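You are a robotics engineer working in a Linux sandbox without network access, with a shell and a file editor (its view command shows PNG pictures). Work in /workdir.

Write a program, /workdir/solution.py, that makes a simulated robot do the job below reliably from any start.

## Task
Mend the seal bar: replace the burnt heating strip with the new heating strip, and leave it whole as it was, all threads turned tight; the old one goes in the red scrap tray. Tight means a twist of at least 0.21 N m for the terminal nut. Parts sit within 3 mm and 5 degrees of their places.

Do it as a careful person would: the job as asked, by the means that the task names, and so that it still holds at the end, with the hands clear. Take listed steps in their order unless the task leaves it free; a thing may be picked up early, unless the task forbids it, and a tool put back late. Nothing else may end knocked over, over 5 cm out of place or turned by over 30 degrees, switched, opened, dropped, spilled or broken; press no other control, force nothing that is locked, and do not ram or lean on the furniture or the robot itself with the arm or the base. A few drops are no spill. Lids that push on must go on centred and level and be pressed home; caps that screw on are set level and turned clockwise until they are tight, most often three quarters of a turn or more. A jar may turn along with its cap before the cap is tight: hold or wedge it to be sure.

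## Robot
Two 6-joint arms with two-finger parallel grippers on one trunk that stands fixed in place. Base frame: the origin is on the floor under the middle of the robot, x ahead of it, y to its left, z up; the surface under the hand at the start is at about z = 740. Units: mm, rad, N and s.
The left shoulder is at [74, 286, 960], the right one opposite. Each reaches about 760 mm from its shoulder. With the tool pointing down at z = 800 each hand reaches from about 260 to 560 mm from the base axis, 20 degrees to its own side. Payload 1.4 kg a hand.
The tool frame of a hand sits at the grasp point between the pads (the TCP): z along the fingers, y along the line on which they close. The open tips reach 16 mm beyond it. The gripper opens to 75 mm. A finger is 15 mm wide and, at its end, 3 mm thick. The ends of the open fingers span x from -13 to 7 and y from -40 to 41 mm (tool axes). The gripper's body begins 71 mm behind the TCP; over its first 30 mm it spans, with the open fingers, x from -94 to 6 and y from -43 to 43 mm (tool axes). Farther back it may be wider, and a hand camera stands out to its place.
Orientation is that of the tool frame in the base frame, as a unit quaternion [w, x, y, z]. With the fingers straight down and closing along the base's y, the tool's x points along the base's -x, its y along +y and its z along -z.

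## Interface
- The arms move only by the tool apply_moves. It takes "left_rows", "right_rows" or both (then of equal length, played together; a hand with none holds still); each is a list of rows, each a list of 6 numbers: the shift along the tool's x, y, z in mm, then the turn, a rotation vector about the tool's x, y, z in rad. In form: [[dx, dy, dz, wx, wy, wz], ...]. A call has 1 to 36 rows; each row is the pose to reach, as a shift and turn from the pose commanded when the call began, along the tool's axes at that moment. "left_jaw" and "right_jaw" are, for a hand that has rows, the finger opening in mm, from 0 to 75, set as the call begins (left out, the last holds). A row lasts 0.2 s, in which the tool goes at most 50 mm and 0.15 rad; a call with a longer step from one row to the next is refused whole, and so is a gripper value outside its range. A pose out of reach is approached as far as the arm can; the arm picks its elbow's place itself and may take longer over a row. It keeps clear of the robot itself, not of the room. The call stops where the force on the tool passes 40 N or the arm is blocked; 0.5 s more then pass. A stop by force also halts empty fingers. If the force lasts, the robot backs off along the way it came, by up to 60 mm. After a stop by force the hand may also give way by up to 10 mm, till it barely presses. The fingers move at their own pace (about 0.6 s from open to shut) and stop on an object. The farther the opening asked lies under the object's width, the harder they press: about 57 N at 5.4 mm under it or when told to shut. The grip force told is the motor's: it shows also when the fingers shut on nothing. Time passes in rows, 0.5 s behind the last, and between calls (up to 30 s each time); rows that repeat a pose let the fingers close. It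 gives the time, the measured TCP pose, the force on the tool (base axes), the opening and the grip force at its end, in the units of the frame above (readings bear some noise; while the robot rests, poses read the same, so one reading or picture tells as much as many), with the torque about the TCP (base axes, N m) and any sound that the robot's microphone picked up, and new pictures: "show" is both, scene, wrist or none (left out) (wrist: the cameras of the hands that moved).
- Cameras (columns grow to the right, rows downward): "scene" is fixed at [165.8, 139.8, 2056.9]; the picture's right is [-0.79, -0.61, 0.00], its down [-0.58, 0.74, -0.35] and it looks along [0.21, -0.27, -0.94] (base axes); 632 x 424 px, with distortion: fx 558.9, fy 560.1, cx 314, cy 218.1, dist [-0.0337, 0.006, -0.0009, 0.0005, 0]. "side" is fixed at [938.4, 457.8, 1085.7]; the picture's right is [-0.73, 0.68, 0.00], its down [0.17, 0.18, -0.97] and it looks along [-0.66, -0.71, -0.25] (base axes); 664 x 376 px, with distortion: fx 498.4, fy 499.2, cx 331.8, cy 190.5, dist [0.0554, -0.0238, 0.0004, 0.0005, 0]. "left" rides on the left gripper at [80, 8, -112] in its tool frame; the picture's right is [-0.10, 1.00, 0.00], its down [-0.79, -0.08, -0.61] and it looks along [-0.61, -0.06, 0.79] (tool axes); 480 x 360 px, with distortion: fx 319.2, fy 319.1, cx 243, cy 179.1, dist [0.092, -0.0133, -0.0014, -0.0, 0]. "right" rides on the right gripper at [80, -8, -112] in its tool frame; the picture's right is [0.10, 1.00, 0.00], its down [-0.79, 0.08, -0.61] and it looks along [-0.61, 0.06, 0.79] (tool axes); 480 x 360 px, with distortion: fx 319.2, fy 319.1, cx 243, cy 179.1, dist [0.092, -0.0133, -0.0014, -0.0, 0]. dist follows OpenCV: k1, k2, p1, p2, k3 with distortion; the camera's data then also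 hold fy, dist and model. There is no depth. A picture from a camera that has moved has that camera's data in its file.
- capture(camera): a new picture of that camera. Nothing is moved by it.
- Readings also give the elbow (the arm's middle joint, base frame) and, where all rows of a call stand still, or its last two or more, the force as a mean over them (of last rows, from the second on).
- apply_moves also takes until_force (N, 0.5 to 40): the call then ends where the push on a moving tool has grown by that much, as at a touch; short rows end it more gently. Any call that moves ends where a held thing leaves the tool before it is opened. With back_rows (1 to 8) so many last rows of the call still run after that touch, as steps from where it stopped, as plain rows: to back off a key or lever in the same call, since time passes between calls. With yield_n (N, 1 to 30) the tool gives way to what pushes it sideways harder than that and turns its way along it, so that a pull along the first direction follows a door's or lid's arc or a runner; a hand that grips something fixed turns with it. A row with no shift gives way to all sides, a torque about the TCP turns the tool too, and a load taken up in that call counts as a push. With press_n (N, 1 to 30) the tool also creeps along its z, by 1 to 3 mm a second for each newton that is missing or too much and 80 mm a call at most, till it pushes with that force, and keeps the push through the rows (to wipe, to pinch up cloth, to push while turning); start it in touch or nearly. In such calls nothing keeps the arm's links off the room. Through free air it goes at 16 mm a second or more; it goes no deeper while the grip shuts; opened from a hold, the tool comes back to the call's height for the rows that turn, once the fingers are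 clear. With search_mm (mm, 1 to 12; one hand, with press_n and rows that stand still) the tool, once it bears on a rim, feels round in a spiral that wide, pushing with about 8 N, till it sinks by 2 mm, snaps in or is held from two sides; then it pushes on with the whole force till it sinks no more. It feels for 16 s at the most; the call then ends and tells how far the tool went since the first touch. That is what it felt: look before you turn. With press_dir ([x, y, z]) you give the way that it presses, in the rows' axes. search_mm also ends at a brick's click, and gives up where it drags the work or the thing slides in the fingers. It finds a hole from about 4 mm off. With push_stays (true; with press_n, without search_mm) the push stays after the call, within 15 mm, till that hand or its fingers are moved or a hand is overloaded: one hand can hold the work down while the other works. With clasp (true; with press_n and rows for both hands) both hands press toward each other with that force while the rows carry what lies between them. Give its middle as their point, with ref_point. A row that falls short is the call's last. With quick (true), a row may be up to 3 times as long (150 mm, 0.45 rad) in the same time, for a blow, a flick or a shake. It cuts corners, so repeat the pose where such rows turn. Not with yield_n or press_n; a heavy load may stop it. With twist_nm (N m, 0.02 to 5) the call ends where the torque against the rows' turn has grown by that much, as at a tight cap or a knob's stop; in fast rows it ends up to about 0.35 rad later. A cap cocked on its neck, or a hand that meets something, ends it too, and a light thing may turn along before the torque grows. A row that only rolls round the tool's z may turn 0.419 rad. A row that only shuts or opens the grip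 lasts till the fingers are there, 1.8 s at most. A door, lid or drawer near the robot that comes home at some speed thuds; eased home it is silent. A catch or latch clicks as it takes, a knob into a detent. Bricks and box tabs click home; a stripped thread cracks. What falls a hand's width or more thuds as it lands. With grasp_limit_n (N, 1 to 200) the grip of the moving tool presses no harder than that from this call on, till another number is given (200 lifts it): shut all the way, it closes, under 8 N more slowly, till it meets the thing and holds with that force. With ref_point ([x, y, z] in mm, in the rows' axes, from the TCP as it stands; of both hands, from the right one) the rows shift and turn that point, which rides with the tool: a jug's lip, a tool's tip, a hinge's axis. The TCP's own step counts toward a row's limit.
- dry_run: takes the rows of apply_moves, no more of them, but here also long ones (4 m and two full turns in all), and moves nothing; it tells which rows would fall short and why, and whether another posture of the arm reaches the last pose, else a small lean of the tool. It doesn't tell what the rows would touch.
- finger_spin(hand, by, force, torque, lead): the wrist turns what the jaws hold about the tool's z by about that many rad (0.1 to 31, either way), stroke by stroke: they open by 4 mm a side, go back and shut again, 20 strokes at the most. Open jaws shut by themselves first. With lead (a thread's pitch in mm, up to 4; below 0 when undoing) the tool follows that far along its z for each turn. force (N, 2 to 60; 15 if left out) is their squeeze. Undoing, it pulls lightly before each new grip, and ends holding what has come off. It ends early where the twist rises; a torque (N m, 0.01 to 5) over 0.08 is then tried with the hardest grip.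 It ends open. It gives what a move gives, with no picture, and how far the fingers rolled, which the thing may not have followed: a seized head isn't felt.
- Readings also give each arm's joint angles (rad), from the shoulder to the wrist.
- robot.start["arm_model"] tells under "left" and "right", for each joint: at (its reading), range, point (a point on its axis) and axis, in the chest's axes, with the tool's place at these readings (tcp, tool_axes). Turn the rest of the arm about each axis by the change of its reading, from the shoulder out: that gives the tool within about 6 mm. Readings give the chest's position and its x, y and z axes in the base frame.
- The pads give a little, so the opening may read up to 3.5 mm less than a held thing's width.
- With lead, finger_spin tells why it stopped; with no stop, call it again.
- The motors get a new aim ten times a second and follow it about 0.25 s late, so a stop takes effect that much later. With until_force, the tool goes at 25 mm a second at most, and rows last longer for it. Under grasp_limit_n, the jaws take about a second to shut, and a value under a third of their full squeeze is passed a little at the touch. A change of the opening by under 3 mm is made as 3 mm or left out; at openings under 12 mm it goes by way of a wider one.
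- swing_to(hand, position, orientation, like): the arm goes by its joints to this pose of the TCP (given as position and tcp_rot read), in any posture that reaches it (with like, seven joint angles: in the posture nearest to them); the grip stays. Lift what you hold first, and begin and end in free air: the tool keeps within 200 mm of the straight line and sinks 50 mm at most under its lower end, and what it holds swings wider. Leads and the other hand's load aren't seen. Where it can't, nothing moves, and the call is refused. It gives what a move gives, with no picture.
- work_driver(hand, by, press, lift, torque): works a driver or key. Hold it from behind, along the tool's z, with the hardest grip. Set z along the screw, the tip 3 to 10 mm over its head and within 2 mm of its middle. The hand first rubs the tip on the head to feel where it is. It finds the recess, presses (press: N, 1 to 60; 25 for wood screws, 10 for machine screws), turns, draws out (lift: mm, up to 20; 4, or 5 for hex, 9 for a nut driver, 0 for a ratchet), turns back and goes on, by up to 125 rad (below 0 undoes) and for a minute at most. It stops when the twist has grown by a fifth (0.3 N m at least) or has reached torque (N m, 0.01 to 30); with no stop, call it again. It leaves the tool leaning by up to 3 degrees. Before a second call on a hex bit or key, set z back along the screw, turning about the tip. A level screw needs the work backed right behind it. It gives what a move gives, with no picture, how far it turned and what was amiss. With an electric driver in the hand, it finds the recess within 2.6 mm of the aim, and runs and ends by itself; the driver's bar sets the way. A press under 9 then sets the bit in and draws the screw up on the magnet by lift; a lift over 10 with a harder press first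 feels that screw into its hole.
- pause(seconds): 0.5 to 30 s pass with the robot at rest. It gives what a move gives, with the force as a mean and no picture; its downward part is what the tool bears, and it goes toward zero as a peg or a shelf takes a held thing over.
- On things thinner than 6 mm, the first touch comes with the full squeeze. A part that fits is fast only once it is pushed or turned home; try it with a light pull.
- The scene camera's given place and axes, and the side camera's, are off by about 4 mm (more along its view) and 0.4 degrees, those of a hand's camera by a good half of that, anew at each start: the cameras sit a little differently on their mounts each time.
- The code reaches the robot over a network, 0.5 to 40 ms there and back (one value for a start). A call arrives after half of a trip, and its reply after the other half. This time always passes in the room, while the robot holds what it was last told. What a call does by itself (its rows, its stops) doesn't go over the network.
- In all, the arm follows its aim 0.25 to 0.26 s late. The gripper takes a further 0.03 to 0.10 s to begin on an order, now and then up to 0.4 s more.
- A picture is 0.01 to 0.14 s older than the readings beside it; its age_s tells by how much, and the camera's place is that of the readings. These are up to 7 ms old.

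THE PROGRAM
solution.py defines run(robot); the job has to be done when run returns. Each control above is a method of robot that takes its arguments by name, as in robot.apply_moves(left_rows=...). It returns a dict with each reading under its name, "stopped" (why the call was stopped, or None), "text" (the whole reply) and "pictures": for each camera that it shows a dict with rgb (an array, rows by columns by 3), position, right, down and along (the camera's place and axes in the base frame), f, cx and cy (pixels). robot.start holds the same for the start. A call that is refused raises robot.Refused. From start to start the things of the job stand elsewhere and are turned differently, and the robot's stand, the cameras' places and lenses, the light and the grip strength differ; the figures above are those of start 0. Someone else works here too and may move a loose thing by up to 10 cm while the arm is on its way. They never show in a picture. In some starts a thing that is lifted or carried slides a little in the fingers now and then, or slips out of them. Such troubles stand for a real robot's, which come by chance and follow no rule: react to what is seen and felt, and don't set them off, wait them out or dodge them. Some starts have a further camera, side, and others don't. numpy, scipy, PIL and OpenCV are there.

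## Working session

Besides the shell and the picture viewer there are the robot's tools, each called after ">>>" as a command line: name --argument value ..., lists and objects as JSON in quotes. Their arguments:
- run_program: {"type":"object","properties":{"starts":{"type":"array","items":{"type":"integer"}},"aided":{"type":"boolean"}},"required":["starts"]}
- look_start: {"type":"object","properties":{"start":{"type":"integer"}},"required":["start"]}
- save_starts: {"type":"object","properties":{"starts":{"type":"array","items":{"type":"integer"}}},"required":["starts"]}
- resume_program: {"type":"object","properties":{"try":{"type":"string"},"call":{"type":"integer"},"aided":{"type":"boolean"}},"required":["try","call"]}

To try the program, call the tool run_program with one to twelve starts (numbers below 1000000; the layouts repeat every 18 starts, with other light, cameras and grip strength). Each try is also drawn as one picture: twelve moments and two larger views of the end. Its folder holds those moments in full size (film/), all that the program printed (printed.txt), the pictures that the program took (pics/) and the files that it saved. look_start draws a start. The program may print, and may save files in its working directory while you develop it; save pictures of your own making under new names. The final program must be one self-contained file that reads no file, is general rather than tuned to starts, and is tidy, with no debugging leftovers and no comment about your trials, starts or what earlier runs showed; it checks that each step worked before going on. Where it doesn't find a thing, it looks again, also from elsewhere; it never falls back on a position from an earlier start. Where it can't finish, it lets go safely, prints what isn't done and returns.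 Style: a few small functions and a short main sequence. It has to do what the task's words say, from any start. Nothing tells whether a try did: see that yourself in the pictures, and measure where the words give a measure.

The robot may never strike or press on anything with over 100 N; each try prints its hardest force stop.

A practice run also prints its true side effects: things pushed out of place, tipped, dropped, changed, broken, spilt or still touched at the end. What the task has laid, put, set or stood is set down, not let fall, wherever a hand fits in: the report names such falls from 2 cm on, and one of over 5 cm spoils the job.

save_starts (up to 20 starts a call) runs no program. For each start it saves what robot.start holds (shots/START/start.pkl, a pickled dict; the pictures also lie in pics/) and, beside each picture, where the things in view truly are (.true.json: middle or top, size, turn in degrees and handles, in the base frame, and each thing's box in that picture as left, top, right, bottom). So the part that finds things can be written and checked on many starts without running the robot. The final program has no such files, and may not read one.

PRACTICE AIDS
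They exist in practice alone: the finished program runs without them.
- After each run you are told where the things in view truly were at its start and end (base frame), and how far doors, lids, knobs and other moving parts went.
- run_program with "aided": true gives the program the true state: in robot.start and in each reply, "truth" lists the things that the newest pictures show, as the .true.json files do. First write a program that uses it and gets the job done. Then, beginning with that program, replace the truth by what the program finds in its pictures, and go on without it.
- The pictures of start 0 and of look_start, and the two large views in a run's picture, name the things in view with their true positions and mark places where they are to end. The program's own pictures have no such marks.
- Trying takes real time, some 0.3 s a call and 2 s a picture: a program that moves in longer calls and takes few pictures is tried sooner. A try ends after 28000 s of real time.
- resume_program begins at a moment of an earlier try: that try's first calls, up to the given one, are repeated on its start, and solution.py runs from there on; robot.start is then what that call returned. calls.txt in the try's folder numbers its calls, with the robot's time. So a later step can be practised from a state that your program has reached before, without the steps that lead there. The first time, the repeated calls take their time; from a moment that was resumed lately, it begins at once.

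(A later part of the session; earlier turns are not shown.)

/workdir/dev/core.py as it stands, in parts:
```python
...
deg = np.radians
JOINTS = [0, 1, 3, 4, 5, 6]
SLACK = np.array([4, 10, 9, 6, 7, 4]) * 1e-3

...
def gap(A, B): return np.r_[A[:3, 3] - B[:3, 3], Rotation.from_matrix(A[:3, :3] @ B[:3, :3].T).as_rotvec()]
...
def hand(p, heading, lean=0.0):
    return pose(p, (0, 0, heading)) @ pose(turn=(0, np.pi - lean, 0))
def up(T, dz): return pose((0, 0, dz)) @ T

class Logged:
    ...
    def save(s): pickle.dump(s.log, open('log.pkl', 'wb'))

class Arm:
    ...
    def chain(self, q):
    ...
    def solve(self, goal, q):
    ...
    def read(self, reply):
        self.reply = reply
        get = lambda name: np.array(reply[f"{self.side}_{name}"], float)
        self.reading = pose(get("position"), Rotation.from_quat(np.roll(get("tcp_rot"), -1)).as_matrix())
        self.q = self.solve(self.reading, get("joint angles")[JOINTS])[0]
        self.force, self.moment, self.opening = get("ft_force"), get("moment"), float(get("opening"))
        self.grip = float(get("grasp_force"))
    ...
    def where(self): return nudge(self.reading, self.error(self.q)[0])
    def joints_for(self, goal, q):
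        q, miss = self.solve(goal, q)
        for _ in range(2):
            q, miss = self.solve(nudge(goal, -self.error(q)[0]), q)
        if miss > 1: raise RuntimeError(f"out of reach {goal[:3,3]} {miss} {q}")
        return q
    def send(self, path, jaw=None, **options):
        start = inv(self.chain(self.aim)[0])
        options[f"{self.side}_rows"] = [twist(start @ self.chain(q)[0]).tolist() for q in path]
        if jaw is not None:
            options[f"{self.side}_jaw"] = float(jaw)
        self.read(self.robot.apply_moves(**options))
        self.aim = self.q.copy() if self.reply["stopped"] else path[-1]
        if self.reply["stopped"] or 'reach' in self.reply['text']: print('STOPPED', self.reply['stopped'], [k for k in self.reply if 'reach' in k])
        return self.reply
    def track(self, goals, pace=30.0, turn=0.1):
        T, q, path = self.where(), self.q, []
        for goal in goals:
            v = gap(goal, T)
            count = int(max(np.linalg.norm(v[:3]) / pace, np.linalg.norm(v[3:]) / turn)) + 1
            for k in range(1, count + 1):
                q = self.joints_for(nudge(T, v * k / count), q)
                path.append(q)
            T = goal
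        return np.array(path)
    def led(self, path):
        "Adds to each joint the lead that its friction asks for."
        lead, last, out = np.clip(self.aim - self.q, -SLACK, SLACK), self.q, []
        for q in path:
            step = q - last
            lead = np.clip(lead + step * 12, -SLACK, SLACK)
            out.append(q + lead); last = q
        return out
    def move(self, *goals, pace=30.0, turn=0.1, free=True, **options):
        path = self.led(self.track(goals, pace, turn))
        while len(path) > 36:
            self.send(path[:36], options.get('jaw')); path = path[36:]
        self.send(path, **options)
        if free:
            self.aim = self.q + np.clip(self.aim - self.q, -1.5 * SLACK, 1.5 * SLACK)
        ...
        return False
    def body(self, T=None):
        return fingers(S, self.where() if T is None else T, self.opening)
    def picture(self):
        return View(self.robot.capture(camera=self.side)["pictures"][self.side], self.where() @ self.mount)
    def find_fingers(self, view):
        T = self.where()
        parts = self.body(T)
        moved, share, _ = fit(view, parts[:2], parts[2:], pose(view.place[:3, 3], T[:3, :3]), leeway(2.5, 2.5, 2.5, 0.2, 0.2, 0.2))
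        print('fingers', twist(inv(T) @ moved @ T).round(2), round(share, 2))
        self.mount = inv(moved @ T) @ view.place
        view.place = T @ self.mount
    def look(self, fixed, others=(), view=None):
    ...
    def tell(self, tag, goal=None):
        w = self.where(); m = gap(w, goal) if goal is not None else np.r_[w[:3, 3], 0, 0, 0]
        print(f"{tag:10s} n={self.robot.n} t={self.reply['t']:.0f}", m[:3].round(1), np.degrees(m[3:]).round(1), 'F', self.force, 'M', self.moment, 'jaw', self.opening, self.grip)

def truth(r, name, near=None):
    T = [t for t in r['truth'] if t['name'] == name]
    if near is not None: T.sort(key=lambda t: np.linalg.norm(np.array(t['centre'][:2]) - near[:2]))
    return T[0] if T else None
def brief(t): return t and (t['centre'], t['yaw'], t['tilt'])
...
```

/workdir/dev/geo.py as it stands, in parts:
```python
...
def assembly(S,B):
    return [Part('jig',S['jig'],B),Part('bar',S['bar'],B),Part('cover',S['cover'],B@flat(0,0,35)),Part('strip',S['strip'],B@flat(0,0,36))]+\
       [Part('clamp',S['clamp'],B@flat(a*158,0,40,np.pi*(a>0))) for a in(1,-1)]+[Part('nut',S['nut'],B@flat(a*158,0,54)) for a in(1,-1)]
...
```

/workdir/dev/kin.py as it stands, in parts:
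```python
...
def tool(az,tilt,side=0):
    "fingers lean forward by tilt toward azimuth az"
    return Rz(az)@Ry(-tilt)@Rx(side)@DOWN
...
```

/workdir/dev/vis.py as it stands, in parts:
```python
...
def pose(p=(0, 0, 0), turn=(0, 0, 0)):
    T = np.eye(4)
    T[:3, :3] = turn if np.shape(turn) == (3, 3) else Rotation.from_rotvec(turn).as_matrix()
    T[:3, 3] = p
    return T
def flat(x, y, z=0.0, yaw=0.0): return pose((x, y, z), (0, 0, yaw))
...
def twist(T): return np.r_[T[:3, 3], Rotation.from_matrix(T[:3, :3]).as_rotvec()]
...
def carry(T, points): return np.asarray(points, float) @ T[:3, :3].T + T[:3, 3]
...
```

```bash
cd /workdir/dev; cat > t8.py <<'E'
from core import *
import sys
for run in ('005_start4','005_start7'):
    L=pickle.load(open(f'../runs/{run}/log.pkl','rb'))
    class R: start=L[0]['r']
    A=Arm(R,'right')
    T=hand([280,-240,880],0)
    q0=A.solve(T,A.q)[0]
    ds=[0]+list(range(0,24,2))+list(range(24,-24,-2))+list(range(-24,1,2))
    for d,l in zip(ds,L[1:]):
        A.read(l['r'])
        print(d,((A.q-q0)*1e3).round(1),((A.q-q0)*1e3-d).round(1),A.force,A.moment,l['r']['t'])
    print(L[5]['r']['text'])
E
python t8.py
```

```text
0 [ -4.2  -5.   -7.3   2.8  -6.1 -10.2] [ -4.2  -5.   -7.3   2.8  -6.1 -10.2] [ 0.3 -0.9  1. ] [-0.01  0.04  0.01] 4.6
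0 [ -4.2  -5.   -7.3   2.8  -6.1 -10.2] [ -4.2  -5.   -7.3   2.8  -6.1 -10.2] [-0.5 -0.1  1.6] [0.03 0.04 0.06] 5.3
2 [ 0.4 -6.   0.   2.7 -5.4 -7.6] [-1.6 -8.  -2.   0.7 -7.4 -9.6] [-1.  -1.1  0.3] [ 0.05 -0.01  0.02] 6.0
4 [ 0.3 -2.6 -1.1  4.3 -6.3 -1.7] [ -3.7  -6.6  -5.1   0.3 -10.3  -5.7] [-0.2 -0.6  0.3] [ 0.02 -0.01  0.02] 6.7
6 [ 7.5 -2.   0.9  4.   3.4  3.5] [ 1.5 -8.  -5.1 -2.  -2.6 -2.5] [-0.5 -0.6  1.8] [0.08 0.04 0.01] 7.4
8 [7.3 1.4 1.8 6.  4.  3.3] [-0.7 -6.6 -6.2 -2.  -4.  -4.7] [-0.4 -0.7  0.8] [0.03 0.01 0.02] 8.2
10 [11.5  5.9  4.2 10.6  9.5  7.6] [ 1.5 -4.1 -5.8  0.6 -0.5 -2.4] [-0.1 -0.7  0.2] [0.04 0.03 0.04] 8.9
12 [12.   5.6  6.7 10.4  9.   8.1] [-0.  -6.4 -5.3 -1.6 -3.  -3.9] [1.5 0.7 0.7] [0.06 0.05 0.02] 9.6
14 [11.2  9.6  6.2 15.1  9.1  7.4] [-2.8 -4.4 -7.8  1.1 -4.9 -6.6] [1.  0.2 1.1] [-0.02  0.05  0.04] 10.3
16 [14.7  9.5 13.1 14.7  9.6  8.9] [-1.3 -6.5 -2.9 -1.3 -6.4 -7.1] [-1.8 -0.9  0.4] [ 0.06 -0.01  0.03] 11.0
18 [19.1  9.8 13.6 15.3 15.1 21.4] [ 1.1 -8.2 -4.4 -2.7 -2.9  3.4] [0.3 0.6 0.9] [ 0.05 -0.04  0.02] 11.7
20 [19.2 15.6 12.2 19.2 15.1 21.6] [-0.8 -4.4 -7.8 -0.8 -4.9  1.6] [-0.4 -0.3  1. ] [0.01 0.   0.03] 12.4
22 [20.5 17.  14.  22.4 15.6 20.9] [-1.5 -5.  -8.   0.4 -6.4 -1.1] [-0.2  0.1  0. ] [0.02 0.02 0.03] 13.2
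24 [23.3 19.9 15.9 22.9 20.3 23.9] [-0.7 -4.1 -8.1 -1.1 -3.7 -0.1] [-0.9 -0.1  1.9] [ 0.05 -0.02 -0.04] 13.9
22 [21.2 21.5 15.  24.1 19.9 21.8] [-0.8 -0.5 -7.   2.1 -2.1 -0.2] [-0.9 -0.5 -0.3] [-0.01 -0.02 -0.03] 14.6
20 [22.1 21.8 14.6 22.3 20.3 22.7] [ 2.1  1.8 -5.4  2.3  0.3  2.7] [-0.2  0.7  0.1] [-0.01  0.    0.  ] 15.3
18 [21.4 21.6 14.8 22.2 20.4 22. ] [ 3.4  3.6 -3.2  4.2  2.4  4. ] [-1.2 -0.6  0.9] [-0.01  0.01 -0.01] 16.0
16 [18.2 20.8 14.7 18.4 17.6 20.7] [ 2.2  4.8 -1.3  2.4  1.6  4.7] [-0.4 -0.5 -0.4] [-0.02 -0.01  0.03] 16.8
14 [16.5 21.3 13.6 18.8 17.7 19. ] [ 2.5  7.3 -0.4  4.8  3.7  5. ] [ 0.7  0.8 -0.6] [ 0.    0.   -0.03] 17.5
12 [16.7 21.4 13.9 14.6 18.6 19.2] [4.7 9.4 1.9 2.6 6.6 7.2] [ 0.4  0.8 -0.8] [-0.04  0.01  0.  ] 18.2
10 [15.7 20.2 12.9 14.3 17.2 18.1] [ 5.7 10.2  2.9  4.3  7.2  8.1] [ 0.1  0.7 -0.8] [ 0.    0.03 -0.03] 18.9
8 [11.5 16.2 14.  11.8 12.5 15.8] [3.5 8.2 6.  3.8 4.5 7.8] [ 0.1  0.7 -1.2] [-0.06 -0.01 -0.04] 19.6
6 [ 9.3 13.2  7.2 11.5 13.   9.5] [3.3 7.2 1.2 5.5 7.  3.5] [ 2.2  0.4 -1.2] [0.01 0.   0.01] 20.4
4 [ 9.5 13.2  6.7 10.  13.5  9.7] [5.5 9.2 2.7 6.  9.5 5.7] [0.8 0.5 0. ] [ 0.01  0.02 -0.03] 21.2
2 [ 5.3 10.8  6.7  8.7  6.2  7.4] [3.3 8.8 4.7 6.7 4.2 5.4] [-1.8  1.1 -1.4] [-0.02  0.04 -0.04] 21.9
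0 [4.4 9.  4.7 4.1 6.1 6.4] [4.4 9.  4.7 4.1 6.1 6.4] [-1.9 -0.3 -1.1] [ 0.    0.02 -0.05] 22.6
-2 [-1.3  8.6  4.6  3.2  0.3  2.7] [ 0.7 10.6  6.6  5.2  2.3  4.7] [-0.1  0.3 -0.6] [-0.02 -0.02 -0.04] 23.3
-4 [ 0.3  5.2 -2.8  1.9  1.1  2.3] [4.3 9.2 1.2 5.9 5.1 6.3] [ 0.6  0.5 -1.4] [ 0.01 -0.01 -0.01] 24.0
-6 [-0.9  5.7 -3.3  1.9  1.1  3.1] [ 5.1 11.7  2.7  7.9  7.1  9.1] [-0.3  0.2 -1.1] [-0.03  0.01  0.  ] 24.7
-8 [-5.  -3.3 -2.9 -6.8 -3.2  1. ] [3.  4.7 5.1 1.2 4.8 9. ] [-0.4  0.7 -0.5] [-0.03  0.01 -0.01] 25.5
-10 [-6.1 -2.2 -7.9 -6.9 -2.4 -0.1] [3.9 7.8 2.1 3.1 7.6 9.9] [-1.   0.2 -1.8] [ 0.01 -0.02 -0.03] 26.2
-12 [ -3.6  -4.5  -5.9 -12.3  -1.1  -3.6] [ 8.4  7.5  6.1 -0.3 10.9  8.4] [-0.4 -0.2 -1.4] [ 0.04 -0.02 -0.03] 26.9
-14 [ -8.7  -4.6  -7.  -14.9  -8.5  -4.6] [ 5.3  9.4  7.  -0.9  5.5  9.4] [ 0.6 -0.3 -1.6] [ 0.   -0.01  0.01] 27.6
-16 [ -9.5  -4.3  -9.4 -14.7  -8.1  -5.4] [ 6.5 11.7  6.6  1.3  7.9 10.6] [-0.6  0.9 -1.3] [-0.01  0.01 -0.05] 28.3
-18 [-14.   -8.4 -13.3 -16.1 -14.4  -9.8] [4.  9.6 4.7 1.9 3.6 8.2] [ 1.8  0.2 -1.3] [-0.07  0.03  0.01] 29.1
-20 [-14.3  -9.8 -15.  -16.9 -13.6 -12. ] [ 5.7 10.2  5.   3.1  6.4  8. ] [ 0.2  0.5 -0.3] [-0.03 -0.01 -0.01] 29.8
-22 [-15.2 -10.6 -19.1 -16.4 -14.7 -12.9] [ 6.8 11.4  2.9  5.6  7.3  9.1] [ 0.8  0.5 -0.7] [-0.03  0.02  0.03] 30.5
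-24 [-18.8 -18.  -22.3 -25.  -19.1 -16.1] [ 5.2  6.   1.7 -1.   4.9  7.9] [2.6 0.8 0.1] [-0.01  0.02 -0.05] 31.2
-22 [-18.7 -17.5 -22.2 -23.7 -19.5 -16.1] [ 3.3  4.5 -0.2 -1.7  2.5  5.9] [-1.2  0.1  0. ] [-0.02  0.    0.  ] 31.9
-20 [-15.9 -17.2 -23.4 -22.8 -19.4 -15.3] [ 4.1  2.8 -3.4 -2.8  0.6  4.7] [ 1.1  0.4 -0.1] [ 0.03 -0.02 -0.03] 32.6
-18 [-17.7 -17.4 -22.7 -23.3 -19.5 -17.1] [ 0.3  0.6 -4.7 -5.3 -1.5  0.9] [0.5 0.1 1. ] [-0.04  0.   -0.03] 33.4
-16 [-16.3 -18.1 -17.6 -22.8 -16.2 -13.8] [-0.3 -2.1 -1.6 -6.8 -0.2  2.2] [-0.4  0.1 -0.6] [ 0.02 -0.02 -0.02] 34.1
-14 [-13.2 -18.7 -16.5 -15.3 -15.8 -10.9] [ 0.8 -4.7 -2.5 -1.3 -1.8  3.1] [-1.  -1.1 -0.3] [ 0.05 -0.06  0.01] 34.8
-12 [-14.3 -17.9 -15.3 -15.2 -16.2 -11.9] [-2.3 -5.9 -3.3 -3.2 -4.2  0.1] [ 0.6 -0.1  0.5] [ 0.04  0.01 -0.01] 35.5
-10 [-13.6 -15.5 -13.2 -13.5 -15.5 -11.2] [-3.6 -5.5 -3.2 -3.5 -5.5 -1.2] [-0.3  0.3  0.7] [ 0.   -0.02  0.01] 36.2
-8 [-12.7 -14.7 -10.1 -13.1 -14.4 -10.4] [-4.7 -6.7 -2.1 -5.1 -6.4 -2.4] [ 1.3 -0.9  0.7] [0.02 0.   0.  ] 37.0
-6 [ -6.4 -13.   -9.9  -6.  -10.   -6.2] [-0.4 -7.  -3.9  0.  -4.  -0.2] [-0.8 -0.8  0.4] [0.03 0.02 0.  ] 37.7
-4 [ -6.4  -6.3  -8.1  -4.2 -10.2  -6.3] [-2.4 -2.3 -4.1 -0.2 -6.2 -2.3] [-1.1 -0.3 -0.8] [ 0.03  0.02 -0.01] 38.4
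-2 [-4.5 -7.3 -6.2 -4.7 -8.3 -6.4] [-2.5 -5.3 -4.2 -2.7 -6.3 -4.4] [0.9 0.6 1.3] [ 0.02  0.02 -0.02] 39.1
0 [-2.1 -5.5 -1.2 -0.5 -4.5 -4.1] [-2.1 -5.5 -1.2 -0.5 -4.5 -4.1] [ 1.3 -0.6  1.3] [ 0.01  0.03 -0.05] 39.8
t: 7.4
left_position: [293.9, 406.4, 964.1]
left_tcp_rot: [-0.006, 0.0, 1.0, 0.005]
left_ft_force: [-0.4, 0.2, 0.2]
left_moment: [0.01, 0.03, 0.0]
left_opening: 75.0
left_grasp_force: 0.2
left_joint angles: [-0.358, 0.106, 0.0, 1.778, 1.264, 1.585, -0.36]
left_elbow: [105.0, 316.8, 1222.9]
right_position: [278.6, -239.0, 880.4]
right_tcp_rot: [-0.001, -0.002, 1.0, -0.002]
right_ft_force: [-0.5, -0.6, 1.8]
right_moment: [0.08, 0.04, 0.01]
right_opening: 75.0
right_grasp_force: 0.1
right_joint angles: [0.23, 0.075, 0.0, 2.154, 0.915, 1.574, 0.227]
right_elbow: [98.9, -290.8, 1222.9]
right joints allow a turn about the tool's z of: [1.92, -2.443]
chest position: [-0.0, -0.0, 959.9]
chest axes: [[1.0, 0.0, 0.0], [0.0, 1.0, 0.0], [0.0, 0.0, 1.0]]
0 [-5.   1.4 -1.2  4.4 -7.1 -9. ] [-5.   1.4 -1.2  4.4 -7.1 -9. ] [ 2.5  0.7 -0.1] [0.01 0.05 0.03] 4.5
0 [-5.3  0.9 -0.7  4.3 -7.1 -9.3] [-5.3  0.9 -0.7  4.3 -7.1 -9.3] [1.8 0.1 0.2] [0.03 0.03 0.03] 5.3
2 [ 3.1 -0.1  0.7  8.6 -4.2 -2.9] [ 1.1 -2.1 -1.3  6.6 -6.2 -4.9] [ 0.4 -0.4 -0.3] [0.04 0.01 0.  ] 6.0
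4 [ 3.3 -1.1  2.7  5.7 -3.7 -2.8] [-0.7 -5.1 -1.3  1.7 -7.7 -6.8] [1.5 0.  0.7] [0.07 0.02 0.05] 6.7
6 [ 6.5 -0.1  4.2  8.  -0.8  2.5] [ 0.5 -6.1 -1.8  2.  -6.8 -3.5] [-1.1 -0.9  0.7] [ 0.   -0.02  0.03] 7.4
8 [12.4  2.2  5.2  8.5  6.5  8.4] [ 4.4 -5.8 -2.8  0.5 -1.5  0.4] [-0.7 -0.7 -0.3] [-0.01  0.    0.05] 8.1
10 [13.3  2.2  7.4  8.8  7.9 11.3] [ 3.3 -7.8 -2.6 -1.2 -2.1  1.3] [-1.8 -1.5 -0.1] [ 0.04 -0.02  0.05] 8.8
12 [11.5  2.5 10.5  9.2  7.  11.6] [-0.5 -9.5 -1.5 -2.8 -5.  -0.4] [ 1.3 -0.5  0.4] [ 0.03 -0.06  0.01] 9.5
14 [13.9  1.  12.2  9.5  8.9 12. ] [ -0.1 -13.   -1.8  -4.5  -5.1  -2. ] [ 0.1 -0.2  1.4] [0.02 0.   0.01] 10.2
16 [14.8  8.7 12.2 14.9 11.9 13. ] [-1.2 -7.3 -3.8 -1.1 -4.1 -3. ] [ 2.4 -0.9  1. ] [0.07 0.03 0.05] 11.0
18 [19.6 12.1 11.6 16.5 12.8 13.9] [ 1.6 -5.9 -6.4 -1.5 -5.2 -4.1] [0.4 0.3 1.5] [0.02 0.02 0.02] 11.7
20 [17.6 13.2 14.8 14.1 12.4 11.9] [-2.4 -6.8 -5.2 -5.9 -7.6 -8.1] [-0.4 -0.9  0.5] [ 0.   -0.02 -0.05] 12.4
22 [20.1 13.5 16.8 16.2 13.3 14.4] [-1.9 -8.5 -5.2 -5.8 -8.7 -7.6] [ 0.4 -1.  -0.1] [0.02 0.   0.02] 13.1
24 [24.8 24.6 18.4 21.6 18.7 25.4] [ 0.8  0.6 -5.6 -2.4 -5.3  1.4] [2.4 1.1 0. ] [ 0.   -0.01 -0.04] 13.8
22 [22.8 24.1 20.7 19.8 18.8 25.5] [ 0.8  2.1 -1.3 -2.2 -3.2  3.5] [ 1.  -0.8  0.2] [ 0.03  0.05 -0.01] 14.5
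20 [21.9 24.  20.9 20.2 20.7 26.5] [1.9 4.  0.9 0.2 0.7 6.5] [-0.8 -0.2 -0.4] [-0.01  0.02 -0.01] 15.2
18 [20.3 24.8 20.2 15.2 18.  20.9] [ 2.3  6.8  2.2 -2.8  0.   2.9] [-1.8  0.1 -0.8] [ 0.   -0.06  0.05] 16.1
16 [21.1 24.1 20.5 13.7 18.4 21.6] [ 5.1  8.1  4.5 -2.3  2.4  5.6] [ 0.4  0.1 -1.1] [0.01 0.02 0.03] 16.8
14 [18.3 23.1 20.5 13.5 14.7 20.7] [ 4.3  9.1  6.5 -0.5  0.7  6.7] [ 0.4  0.8 -0.9] [-0.06 -0.02  0.  ] 17.5
12 [16.9 25.  15.3 15.  15.2 19.4] [ 4.9 13.   3.3  3.   3.2  7.4] [-1.1  0.3 -1. ] [-0.02  0.02 -0.01] 18.2
10 [14.  26.  12.8 14.1 13.9 18.4] [ 4.  16.   2.8  4.1  3.9  8.4] [-0.5 -0.5 -2. ] [-0.07 -0.02 -0.01] 18.9
8 [10.8 20.4 10.3 10.9 10.6 13. ] [ 2.8 12.4  2.3  2.9  2.6  5. ] [ 1.3  0.5 -1.2] [-0.04  0.   -0.03] 19.6
6 [ 7.  19.9  5.9 11.4  9.7  9.2] [ 1.  13.9 -0.1  5.4  3.7  3.2] [ 2.2  1.  -0.7] [-0.04  0.01 -0.04] 20.3
4 [ 5.9 19.7  3.5  9.3  6.8  8. ] [ 1.9 15.7 -0.5  5.3  2.8  4. ] [-1.5 -0.1 -1.6] [-0.04 -0.04 -0.06] 21.1
2 [ 4.4 13.6  3.1  5.5  7.2  4.4] [ 2.4 11.6  1.1  3.5  5.2  2.4] [ 0.4  0.4 -1.4] [ 0.02  0.01 -0.02] 21.8
0 [2.8 8.9 3.6 3.  4.7 2.9] [2.8 8.9 3.6 3.  4.7 2.9] [-0.7 -0.1 -1.4] [-0.02 -0.01 -0.05] 22.5
-2 [1.5 9.2 3.2 2.6 2.7 1.5] [ 3.5 11.2  5.2  4.6  4.7  3.5] [ 0.6  0.7 -0.5] [-0.05 -0.01 -0.02] 23.2
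-4 [-2.4  1.2  1.  -4.1  0.4 -0.4] [ 1.6  5.2  5.  -0.1  4.4  3.6] [-3.6  0.2 -1.1] [-0.02 -0.02 -0.01] 23.9
-6 [-5.   0.  -3.7 -4.6 -0.2 -1. ] [1.  6.  2.3 1.4 5.8 5. ] [-2.  -0.1 -0.5] [-0.03 -0.03  0.  ] 24.6
-8 [-4.1 -3.6 -4.6 -8.3 -0.4 -2.1] [ 3.9  4.4  3.4 -0.3  7.6  5.9] [ 0.4  0.2 -0.1] [-0.01 -0.02 -0.02] 25.3
-10 [-4.6 -3.3 -4.9 -8.2 -0.4 -2.6] [5.4 6.7 5.1 1.8 9.6 7.4] [-0.4  0.6 -0.8] [-0.04 -0.02  0.01] 26.0
-12 [-5.1 -4.4 -5.4 -9.1 -1.9 -3.1] [ 6.9  7.6  6.6  2.9 10.1  8.9] [ 1.  -0.3 -0.8] [-0.02  0.   -0.03] 26.8
-14 [-12.9  -7.4  -5.5  -9.7  -9.4  -6.8] [1.1 6.6 8.5 4.3 4.6 7.2] [ 0.9  0.  -1. ] [-0.07 -0.02 -0.05] 27.5
-16 [-11.9  -6.3 -12.   -8.1  -8.6  -5.8] [ 4.1  9.7  4.   7.9  7.4 10.2] [-0.8  0.  -0.8] [-0.03 -0.01 -0.02] 28.2
-18 [-13.   -8.2 -13.3 -14.4 -14.8 -12.7] [5.  9.8 4.7 3.6 3.2 5.3] [-0.1  0.9 -1.6] [-0.04 -0.01 -0.02] 28.9
-20 [-12.7  -6.9 -16.7 -14.2 -14.4 -10.4] [ 7.3 13.1  3.3  5.8  5.6  9.6] [ 1.7  0.5 -0.9] [-0.04  0.01 -0.03] 29.6
-22 [-13.8  -8.7 -16.5 -18.9 -15.1 -13.4] [ 8.2 13.3  5.5  3.1  6.9  8.6] [ 0.8 -0.5 -0.2] [-0.02  0.02 -0.01] 30.3
-24 [-18.  -18.3 -16.3 -26.8 -19.8 -13.4] [ 6.   5.7  7.7 -2.8  4.2 10.6] [ 0.9  0.3 -0.6] [-0.04  0.01 -0.01] 31.0
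-22 [-18.5 -16.8 -17.3 -25.8 -22.4 -19.9] [ 3.5  5.2  4.7 -3.8 -0.4  2.1] [-0.3  1.1 -0.8] [ 0.01  0.02 -0.02] 31.7
-20 [-18.6 -18.3 -15.6 -25.9 -22.4 -19.9] [ 1.4  1.7  4.4 -5.9 -2.4  0.1] [-0.3  1.  -0.4] [ 0.02  0.02 -0.01] 32.5
-18 [-14.6 -17.3 -16.1 -23.1 -16.8 -20.1] [ 3.4  0.7  1.9 -5.1  1.2 -2.1] [-1.1 -1.2  0.6] [ 0.03 -0.01 -0.01] 33.2
-16 [-15.  -17.5 -15.2 -18.2 -17.9 -14.6] [ 1.  -1.5  0.8 -2.2 -1.9  1.4] [-2.5 -0.7  0. ] [-0.01 -0.03  0.03] 33.9
-14 [-14.  -16.9 -15.8 -18.1 -17.8 -13.6] [-0.  -2.9 -1.8 -4.1 -3.8  0.4] [-0.4  0.1  1.3] [0.02 0.01 0.02] 34.6
-12 [-15.2 -15.2 -15.2 -18.5 -18.3 -14.8] [-3.2 -3.2 -3.2 -6.5 -6.3 -2.8] [ 1.1 -0.1  1.2] [ 0.04 -0.03  0.01] 35.3
-10 [-11.4 -10.7 -16.2 -14.8 -13.5 -13.1] [-1.4 -0.7 -6.2 -4.8 -3.5 -3.1] [1.3 0.4 1. ] [ 0.03 -0.05  0.02] 36.0
-8 [ -7.8 -10.7 -10.6 -14.2 -12.7  -9.6] [ 0.2 -2.7 -2.6 -6.2 -4.7 -1.6] [ 0.1 -0.4  0.5] [0.01 0.   0.01] 36.7
-6 [ -5.4 -11.5  -8.   -9.3 -10.   -9.3] [ 0.6 -5.5 -2.  -3.3 -4.  -3.3] [ 0.9 -0.5 -1.4] [0.03 0.01 0.04] 37.5
-4 [-1.4 -5.3 -9.1 -8.2 -9.3 -7.3] [ 2.6 -1.3 -5.1 -4.2 -5.3 -3.3] [-0.7 -1.   0.6] [ 0.03 -0.03  0.02] 38.2
-2 [ -1.6  -8.7  -3.2 -10.7  -9.3  -7.5] [ 0.4 -6.7 -1.2 -8.7 -7.3 -5.5] [ 1.1 -0.3  0.8] [ 0.03 -0.03  0.04] 38.9
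0 [ 1.1 -5.9 -3.2 -4.4 -5.1  3.2] [ 1.1 -5.9 -3.2 -4.4 -5.1  3.2] [ 0.  -0.6  0.7] [0.03 0.   0.  ] 39.6
t: 7.4
left_position: [260.3, 81.7, 996.4]
left_tcp_rot: [0.001, 0.001, 1.0, -0.003]
left_ft_force: [-0.2, -0.1, 0.9]
left_moment: [0.0, -0.05, -0.01]
left_opening: 74.9
left_grasp_force: 0.0
left_joint angles: [0.728, 0.211, 0.0, 1.525, 1.401, 1.567, 0.726]
left_elbow: [116.0, 250.0, 1218.1]
right_position: [276.3, -239.1, 879.6]
right_tcp_rot: [-0.006, -0.002, 1.0, -0.001]
right_ft_force: [-1.1, -0.9, 0.7]
right_moment: [0.0, -0.02, 0.03]
right_opening: 74.9
right_grasp_force: 0.0
right_joint angles: [0.23, 0.079, 0.0, 2.157, 0.918, 1.569, 0.227]
right_elbow: [100.1, -291.0, 1223.0]
right joints allow a turn about the tool's z of: [1.92, -2.443]
chest position: [-0.0, 0.0, 959.9]
chest axes: [[1.0, 0.0, 0.0], [0.0, 1.0, 0.0], [0.0, 0.0, 1.0]]
```

```bash
cd /workdir/dev; cat > t9.py <<'E'
from core import *
st=pickle.load(open('../shots/4/start.pkl','rb'))
class R: start=st
A=Arm(R,'right')
print(A.limits.T); print(A.axes.round(2)); print(A.points.round(0)); print(A.rest, A.tool.round(2))
def pinch(p,heading,lean):
    return hand(p,heading,lean)@pose((1.2-6.1*lean,0,-14.7))
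for r in (200,270,340,400,460,480,503,532,552,564,579,601,626,648):
    out=[]
    for lean in (0,10,20,30,38,45):
        P=np.array([60+r,-300,805.])
        q0,m=A.solve(pinch(P,0,deg(lean)),A.q)
        rng=[]
        for s in (-1,1):
            q=q0;h=0;ok=m<.1
            while ok and abs(h)<2.5:
                q2,mm=A.solve(pinch(P,h+s*.05,deg(lean)),q)
                if mm>.1 or (q2<A.limits[:,0]+.06).any() or (q2>A.limits[:,1]-.06).any() or q2[2]<.45: break
                h+=s*.05;q=q2
            rng.append(h)
        out.append('%d:%4.0f..%3.0f e%.2f'%(lean,*np.degrees(rng),q0[2]) if m<.1 else '%d:      -        '%lean)
    print(r,*out,sep=' | ')
E
python t9.py; cat ../runs/004_start4/calls.txt | head -50
```

```text
[[-2.58309 -1.53589  0.03491 -1.53589  0.03491 -2.05949]
 [ 3.01942  2.05949  3.05433  1.53589  3.10669  2.05949]]
[[ 0.    0.    1.  ]
 [-0.16  0.99  0.  ]
 [-0.16  0.99  0.  ]
 [-0.16  0.99  0.  ]
 [-0.99 -0.16 -0.  ]
 [ 0.    0.01 -1.  ]]
[[  60. -300.  919.]
 [  80. -297.  960.]
 [  98. -294. 1223.]
 [ 346. -253. 1207.]
 [ 386. -247. 1133.]
 [ 347. -253. 1098.]]
[0.16162 0.07034 1.80415 1.26554 1.5612  0.16127] [[  -1.     -0.      0.    302.65]
 [  -0.      1.      0.01 -251.76]
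 [  -0.      0.01   -1.    967.  ]
 [   0.      0.      0.      1.  ]]
200 | 0:-123..123 e2.40 | 10:-115..115 e2.56 | 20:-106..106 e2.72 | 30: -97.. 97 e2.88 | 38:   0..  0 e3.01 | 45:      -        
270 | 0:-120..120 e2.10 | 10:-115..115 e2.28 | 20:-109..109 e2.47 | 30:-100..100 e2.65 | 38: -95.. 95 e2.79 | 45: -86.. 86 e2.92
340 | 0:-120..120 e1.75 | 10:-115..115 e1.97 | 20:-109..109 e2.18 | 30:-103..103 e2.38 | 38: -97.. 97 e2.53 | 45: -92.. 92 e2.66
400 | 0:-117..117 e1.38 | 10:-115..115 e1.65 | 20:-109..109 e1.89 | 30:-103..103 e2.12 | 38: -97.. 97 e2.28 | 45: -95.. 95 e2.41
460 | 0:-117..117 e0.84 | 10:-115..115 e1.26 | 20:-109..109 e1.56 | 30:-103..103 e1.82 | 38:-100..100 e2.00 | 45: -95.. 95 e2.15
480 | 0:-117..117 e0.47 | 10:-115..115 e1.09 | 20:-109..109 e1.43 | 30:-103..103 e1.71 | 38: -97.. 97 e1.90 | 45: -92.. 92 e2.05
503 | 0:      -         | 10:-115..115 e0.84 | 20:-106..106 e1.27 | 30: -95.. 95 e1.58 | 38: -92.. 92 e1.78 | 45: -89.. 89 e1.94
532 | 0:      -         | 10:      -         | 20: -74.. 74 e1.02 | 30: -80.. 80 e1.39 | 38: -80.. 80 e1.62 | 45: -80.. 80 e1.78
552 | 0:      -         | 10:      -         | 20: -49.. 49 e0.78 | 30: -66.. 66 e1.24 | 38: -72.. 72 e1.49 | 45: -72.. 72 e1.67
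564 | 0:      -         | 10:      -         | 20: -23.. 23 e0.58 | 30: -60.. 60 e1.14 | 38: -66.. 66 e1.41 | 45: -69.. 69 e1.60
579 | 0:      -         | 10:      -         | 20:      -         | 30: -49.. 49 e1.00 | 38: -60.. 60 e1.30 | 45: -63.. 63 e1.50
601 | 0:      -         | 10:      -         | 20:      -         | 30: -29.. 29 e0.72 | 38: -49.. 49 e1.12 | 45: -57.. 57 e1.35
626 | 0:      -         | 10:      -         | 20:      -         | 30:      -         | 38: -32.. 32 e0.86 | 45: -46.. 46 e1.16
648 | 0:      -         | 10:      -         | 20:      -         | 30:      -         | 38:   0..  0 e0.45 | 45: -34.. 34 e0.94
1 1.1 s apply_moves
2 1.2 s capture
3 4.0 s apply_moves
4 4.0 s capture
5 8.1 s apply_moves
6 8.1 s capture
7 10.5 s apply_moves
8 11.2 s apply_moves
9 11.9 s apply_moves
10 12.7 s apply_moves
11 13.4 s apply_moves
12 14.2 s apply_moves
13 14.9 s apply_moves
14 14.9 s capture
15 16.3 s apply_moves
16 17.0 s apply_moves
17 17.7 s apply_moves
18 18.4 s apply_moves
19 19.1 s apply_moves
20 19.9 s apply_moves
21 20.6 s apply_moves
22 20.6 s capture
23 21.6 s apply_moves
24 22.3 s apply_moves
25 23.0 s apply_moves
26 23.7 s apply_moves
27 24.4 s apply_moves
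28 25.1 s apply_moves
29 98.2 s finger_spin
30 98.2 s capture
31 214.5 s finger_spin
32 214.5 s capture
33 257.4 s finger_spin
34 257.4 s capture
35 271.9 s finger_spin
36 271.9 s capture
37 335.2 s finger_spin
38 335.2 s capture
```

```bash
cd /workdir/dev; python - <<'E'
import re
s=open('core.py').read()
s=s.replace("SLACK = np.array([4, 10, 9, 6, 7, 4]) * 1e-3","SLACK = np.array([3, 7, 4.5, 3, 5, 5]) * 1e-3")
a=s.index("    def send(self");b=s.index("    def track(self")
s=s[:a]+'''    def send(self, path, jaw=None, **options):
        steps, last = [], self.aim
        for q in path:
            v = gap(self.chain(q)[0], self.chain(last)[0])
            count = int(max(np.linalg.norm(v[:3]) / 46, np.linalg.norm(v[3:]) / 0.145)) + 1
            steps += [last + (q - last) * k / count for k in range(1, count + 1)]
            last = q
        if jaw is not None:
            options[f"{self.side}_jaw"] = float(jaw)
        for first in range(0, len(steps), 36):
            start, batch = inv(self.chain(self.aim)[0]), steps[first:first + 36]
            options[f"{self.side}_rows"] = [twist(start @ self.chain(q)[0]).round(7).tolist() for q in batch]
            self.read(self.robot.apply_moves(**options))
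            self.aim = self.q.copy() if self.reply["stopped"] else batch[-1]
            if self.reply["stopped"] or 'reach' in self.reply['text']:
                print('STOPPED', self.reply['stopped'], [k for k in self.reply if 'reach' in k])
                break
        return self.reply
'''+s[b:]
a=s.index("    def move(self");b=s.index("    def body(self")
s=s[:a]+'''    def move(self, *goals, pace=30.0, turn=0.1, free=True, wait=False, **options):
        self.send([self.aim] * wait + self.led(self.track(goals, pace, turn)), **options)
    def settle(self, goal, within=0.8, rounds=4, talk=False):
        target = self.joints_for(goal, self.q)
        for k in range(rounds + 1):
            miss = gap(goal, self.where())
            e, lag = target - self.q, self.aim - self.q
            if talk: print('   settle', miss[:3].round(1), np.degrees(miss[3:]).round(1), 'e', (e * 1e3).round(1), 'lag', (lag * 1e3).round(1))
            if np.linalg.norm(miss[:3]) < within and np.linalg.norm(miss[3:]) < 0.015:
                return True
            way = np.sign(e) * (np.abs(e) > 0.0012)
            if k < rounds:
                self.send([self.q + np.where(way == 0, lag * 0.7, way * np.maximum(lag * way - 0.001, SLACK * 0.7) + e)])
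        return False
'''+s[b:]
s+='''
def pinch(p, heading, lean):
    return hand(p, heading, lean) @ pose((1.2 - 6.1 * lean, 0, -14.7))
def bearing(A, p): return np.arctan2(*(np.asarray(p)[:2] - A.points[0, :2])[::-1])
def headings(A, p, lean, most=1.3):
    "The range of headings at which the arm can pinch p with this lean."
    mid = bearing(A, p)
    def fine(h, q):
        q, miss = A.solve(pinch(p, h, lean), q)
        return q, miss < 0.1 and q[2] > 0.6 and (np.abs(q - A.limits.mean(1)) < np.ptp(A.limits, axis=1) / 2 - 0.12).all()
    q, ok = fine(mid, np.array([mid, 0.3, 1.5, 1.2 - lean, 1.57, 0]))
    half = 0
    while ok and half < most:
        q, ok = fine(mid + half + 0.05, q)
        half += 0.05 * ok
    return mid, half
'''
open('core.py','w').write(s)
E
cat > ../solution.py <<'E'
import sys,os,time
sys.path.insert(0,'/workdir/dev')
from core import *
def run(robot):
    robot=Logged(robot)
    try:
        A=Arm(robot,'right')
        B=flat(368.4,-135.1,740,deg(-135))
        parts=assembly(S,B)
        P=carry(B,[-158,0,59.5])
        lean=deg(20)
        mid,half=headings(A,P,lean);print(mid,half)
        A.move(pinch(P+[-60,-40,110],mid,lean),jaw=44)
        v=A.picture();A.find_fingers(v);A.look(parts,view=v)
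        for h,z in ((mid,50),(mid+half,30),(mid-half,30),(mid-half,16)):
            A.move(pinch(P+[0,0,z],h,lean));A.look(parts)
        A.settle(pinch(P+[0,0,16],mid-half,lean),talk=True)
        A.move(pinch(P,mid-half,lean),pace=6)
        A.settle(pinch(P,mid-half,lean),talk=True)
        A.look(parts)
        z=0
        for k in range(32):
            A.send([A.aim],jaw=15);T0=A.where();A.tell('grip',pinch(P+[0,0,z],mid-half,lean))
            arc=[pinch(P+[0,0,z+6*(i+1)/20],mid-half+half*2*(i+1)/20,lean) for i in range(20)]
            A.move(*arc,turn=.14)
            A.tell('turned',pinch(P+[0,0,z],mid+half,lean))
            if gap(A.where(),pinch(P+[0,0,z],mid+half,lean))[2]>4.2:
                print('free?',k);break
            z+=2*half/6.283
            arc=[pinch(P+[0,0,z],mid+half-half*2*i/20,lean) for i in range(21)]
            A.move(*arc,turn=.14,jaw=40,wait=True)
            if k%3==0:
                v=A.picture();r=robot.log[-1]['r']
                print('   nut',brief(truth(r,'terminal nut',P)),'clamp',[ (t['name'],brief(t)) for t in r['truth'] if 'clamp' in t['name']])
        A.move(up(A.where(),20),pace=5);A.tell('lift')
        v=A.picture();r=robot.log[-1]['r']
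        print([(t['name'],brief(t)) for t in r['truth']])
    finally:
        robot.save()
E
python -c "
import pickle
print([t['name'] for t in pickle.load(open('../runs/004_start4/log.pkl','rb'))[2]['r']['truth']])"
```

```text
['new heating strip', 'non-stick cover', 'end clamp', 'end clamp', 'terminal nut', 'terminal nut', 'scrap', 'red scrap tray', 'seal bar', 'strip rest', 'figure seven type block', 'leaflet', 'type tray', 'figure two type block', 'figure four type block']
```

>>> run_program --starts '[4]' --aided true

```text
start 4: the program crashed; ended at 177 s after 68 calls; force stops 0; side effects: sb nut is still touched; picture: runs/006_start4/film.png
truly, at the start (base frame, mm): new heating strip middle [443.0, -176.0, 756.0], turned -134.0 degrees; non-stick cover middle [368.0, -135.0, 775.0], turned -135.0 degrees; end clamp middle [475.0, -29.0, 787.0], turned -135.0 degrees; end clamp middle [262.0, -242.0, 787.0], turned 45.0 degrees; terminal nut middle [480.0, -23.0, 802.0], turned -135.0 degrees; terminal nut middle [257.0, -247.0, 802.0], turned -135.0 degrees; scrap top [215.0, -108.0, 744.0], turned -142.0 degrees; seal bar middle [368.0, -135.0, 775.0], turned -135.0 degrees; red scrap tray middle [215.0, -108.0, 752.0], turned -142.0 degrees; strip rest middle [461.0, -194.0, 747.0], turned -134.0 degrees; leaflet middle [606.0, -345.0, 873.0], turned -132.0 degrees; figure seven type block middle [104.0, -525.0, 761.0], turned -135.0 degrees; type tray middle [16.0, -473.0, 746.0], turned -135.0 degrees; figure two type block middle [22.0, -514.0, 761.0], turned -135.0 degrees; figure four type block middle [68.0, -561.0, 761.0], turned -135.0 degrees
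truly, at the end (base frame, mm): new heating strip middle [443.0, -176.0, 756.0], turned -134.0 degrees; non-stick cover middle [367.0, -137.0, 775.0], turned -135.0 degrees; end clamp middle [474.0, -24.0, 787.0], turned -168.0 degrees; end clamp middle [262.0, -242.0, 787.0], turned 45.0 degrees; terminal nut middle [479.0, -26.0, 824.0], turned -54.0 degrees; terminal nut middle [257.0, -247.0, 802.0], turned -135.0 degrees; burnt heating strip middle [368.0, -135.0, 778.0], turned -135.0 degrees; scrap top [215.0, -108.0, 744.0], turned -142.0 degrees; seal bar middle [368.0, -135.0, 775.0], turned -135.0 degrees; strip rest middle [461.0, -194.0, 747.0], turned -134.0 degrees; red scrap tray middle [215.0, -108.0, 752.0], turned -142.0 degrees; leaflet middle [606.0, -345.0, 873.0], turned -132.0 degrees
06] jaw 26.6 49.7
grip       n=45 t=106 [-0.2  0.3  1.8] [ 0.4 -0.3  0.1] F [-1.3 -1.5  0.7] M [0.04 0.03 0.  ] jaw 26.6 49.7
turned     n=46 t=111 [-0.8  2.7  3. ] [0.5 0.1 0.2] F [-0.4  1.1 -2.3] M [ 0.03 -0.13 -0.03] jaw 26.6 49.8
grip       n=48 t=117 [-0.   0.4  1.4] [ 0.3  0.  -0. ] F [-1.2 -0.5  0.6] M [ 0.09 -0.15  0.04] jaw 26.6 50.0
turned     n=49 t=122 [-0.7  2.2  2.1] [0.3 0.2 0.2] F [-6.5 -2.1 -2.8] M [ 0.08 -0.16 -0.04] jaw 26.6 50.0
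   nut ([480.0, -24.0, 806.0], -80.0, 0) clamp [('end clamp', ([474.0, -24.0, 787.0], -169.0, 0)), ('end clamp', ([262.0, -242.0, 787.0], 45.0, 0))]
grip       n=52 t=128 [-0.1  0.4  1.9] [ 0.1 -0.1  0.2] F [-3.5 -3.1  0.1] M [0.01 0.04 0.03] jaw 26.6 49.9
turned     n=53 t=132 [-0.9  2.4  2.9] [ 0.3  0.2 -0.1] F [-6.1 -3.4 -0.9] M [ 0.06 -0.16 -0.02] jaw 26.6 49.5
grip       n=55 t=138 [0.2 0.1 1.6] [ 0.1 -0.2 -0.2] F [-2.6 -3.9  0.7] M [-0.08  0.23  0.03] jaw 26.6 49.8
turned     n=56 t=143 [-0.9  2.2  2.4] [0.4 0.2 0.2] F [-6.3 -1.9 -3.2] M [-0.02 -0.12 -0.08] jaw 26.4 49.7
grip       n=58 t=149 [0.1 0.4 1.3] [ 0.2 -0.1  0.2] F [-1.1 -1.   0.6] M [-0.02  0.07  0.04] jaw 26.6 50.7
turned     n=59 t=154 [-1.2  2.4  2.2] [0.3 0.2 0.2] F [-6.6 -1.7 -2.6] M [ 0.01 -0.17 -0.05] jaw 26.2 50.1
   nut ([480.0, -24.0, 807.0], 7.0, 0) clamp [('end clamp', ([473.0, -24.0, 787.0], -168.0, 2)), ('end clamp', ([262.0, -242.0, 787.0], 45.0, 0))]
grip       n=62 t=160 [-0.1  0.5  2.1] [0.3 0.1 0.1] F [-1.5 -1.2  0.3] M [-0.02  0.    0.04] jaw 26.2 50.0
turned     n=63 t=164 [-0.5  2.1  2.7] [0.6 0.2 0.4] F [-7.5 -3.2 -1.3] M [ 0.02 -0.08 -0.09] jaw 26.2 50.1
grip       n=65 t=170 [-0.3  0.5  2. ] [ 0.4 -0.3  0. ] F [-2.7 -2.1 -0.1] M [0.07 0.   0.01] jaw 26.2 50.5
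turned     n=66 t=175 [-0.5  1.4  5.8] [0.4 0.1 0.1] F [-6.8 -3.5 -1. ] M [-0.02 -0.04 -0.08] jaw 26.2 50.1
free? 14
lift       n=67 t=177 [479.  -26.8 838.8] [0. 0. 0.] F [ 1.4  1.  -1.9] M [0.02 0.01 0.02] jaw 26.2 49.9
Traceback (most recent call last):
  File "solution.py", line 37, in run
    print([(t['name'],brief(t)) for t in r['truth']])
                      ~~~~~^^^
  File "/workdir/dev/core.py", line 177, in brief
    def brief(t): return t and (t['centre'], t['yaw'], t['tilt'])
                                ~^^^^^^^^^^
KeyError: 'centre'
```

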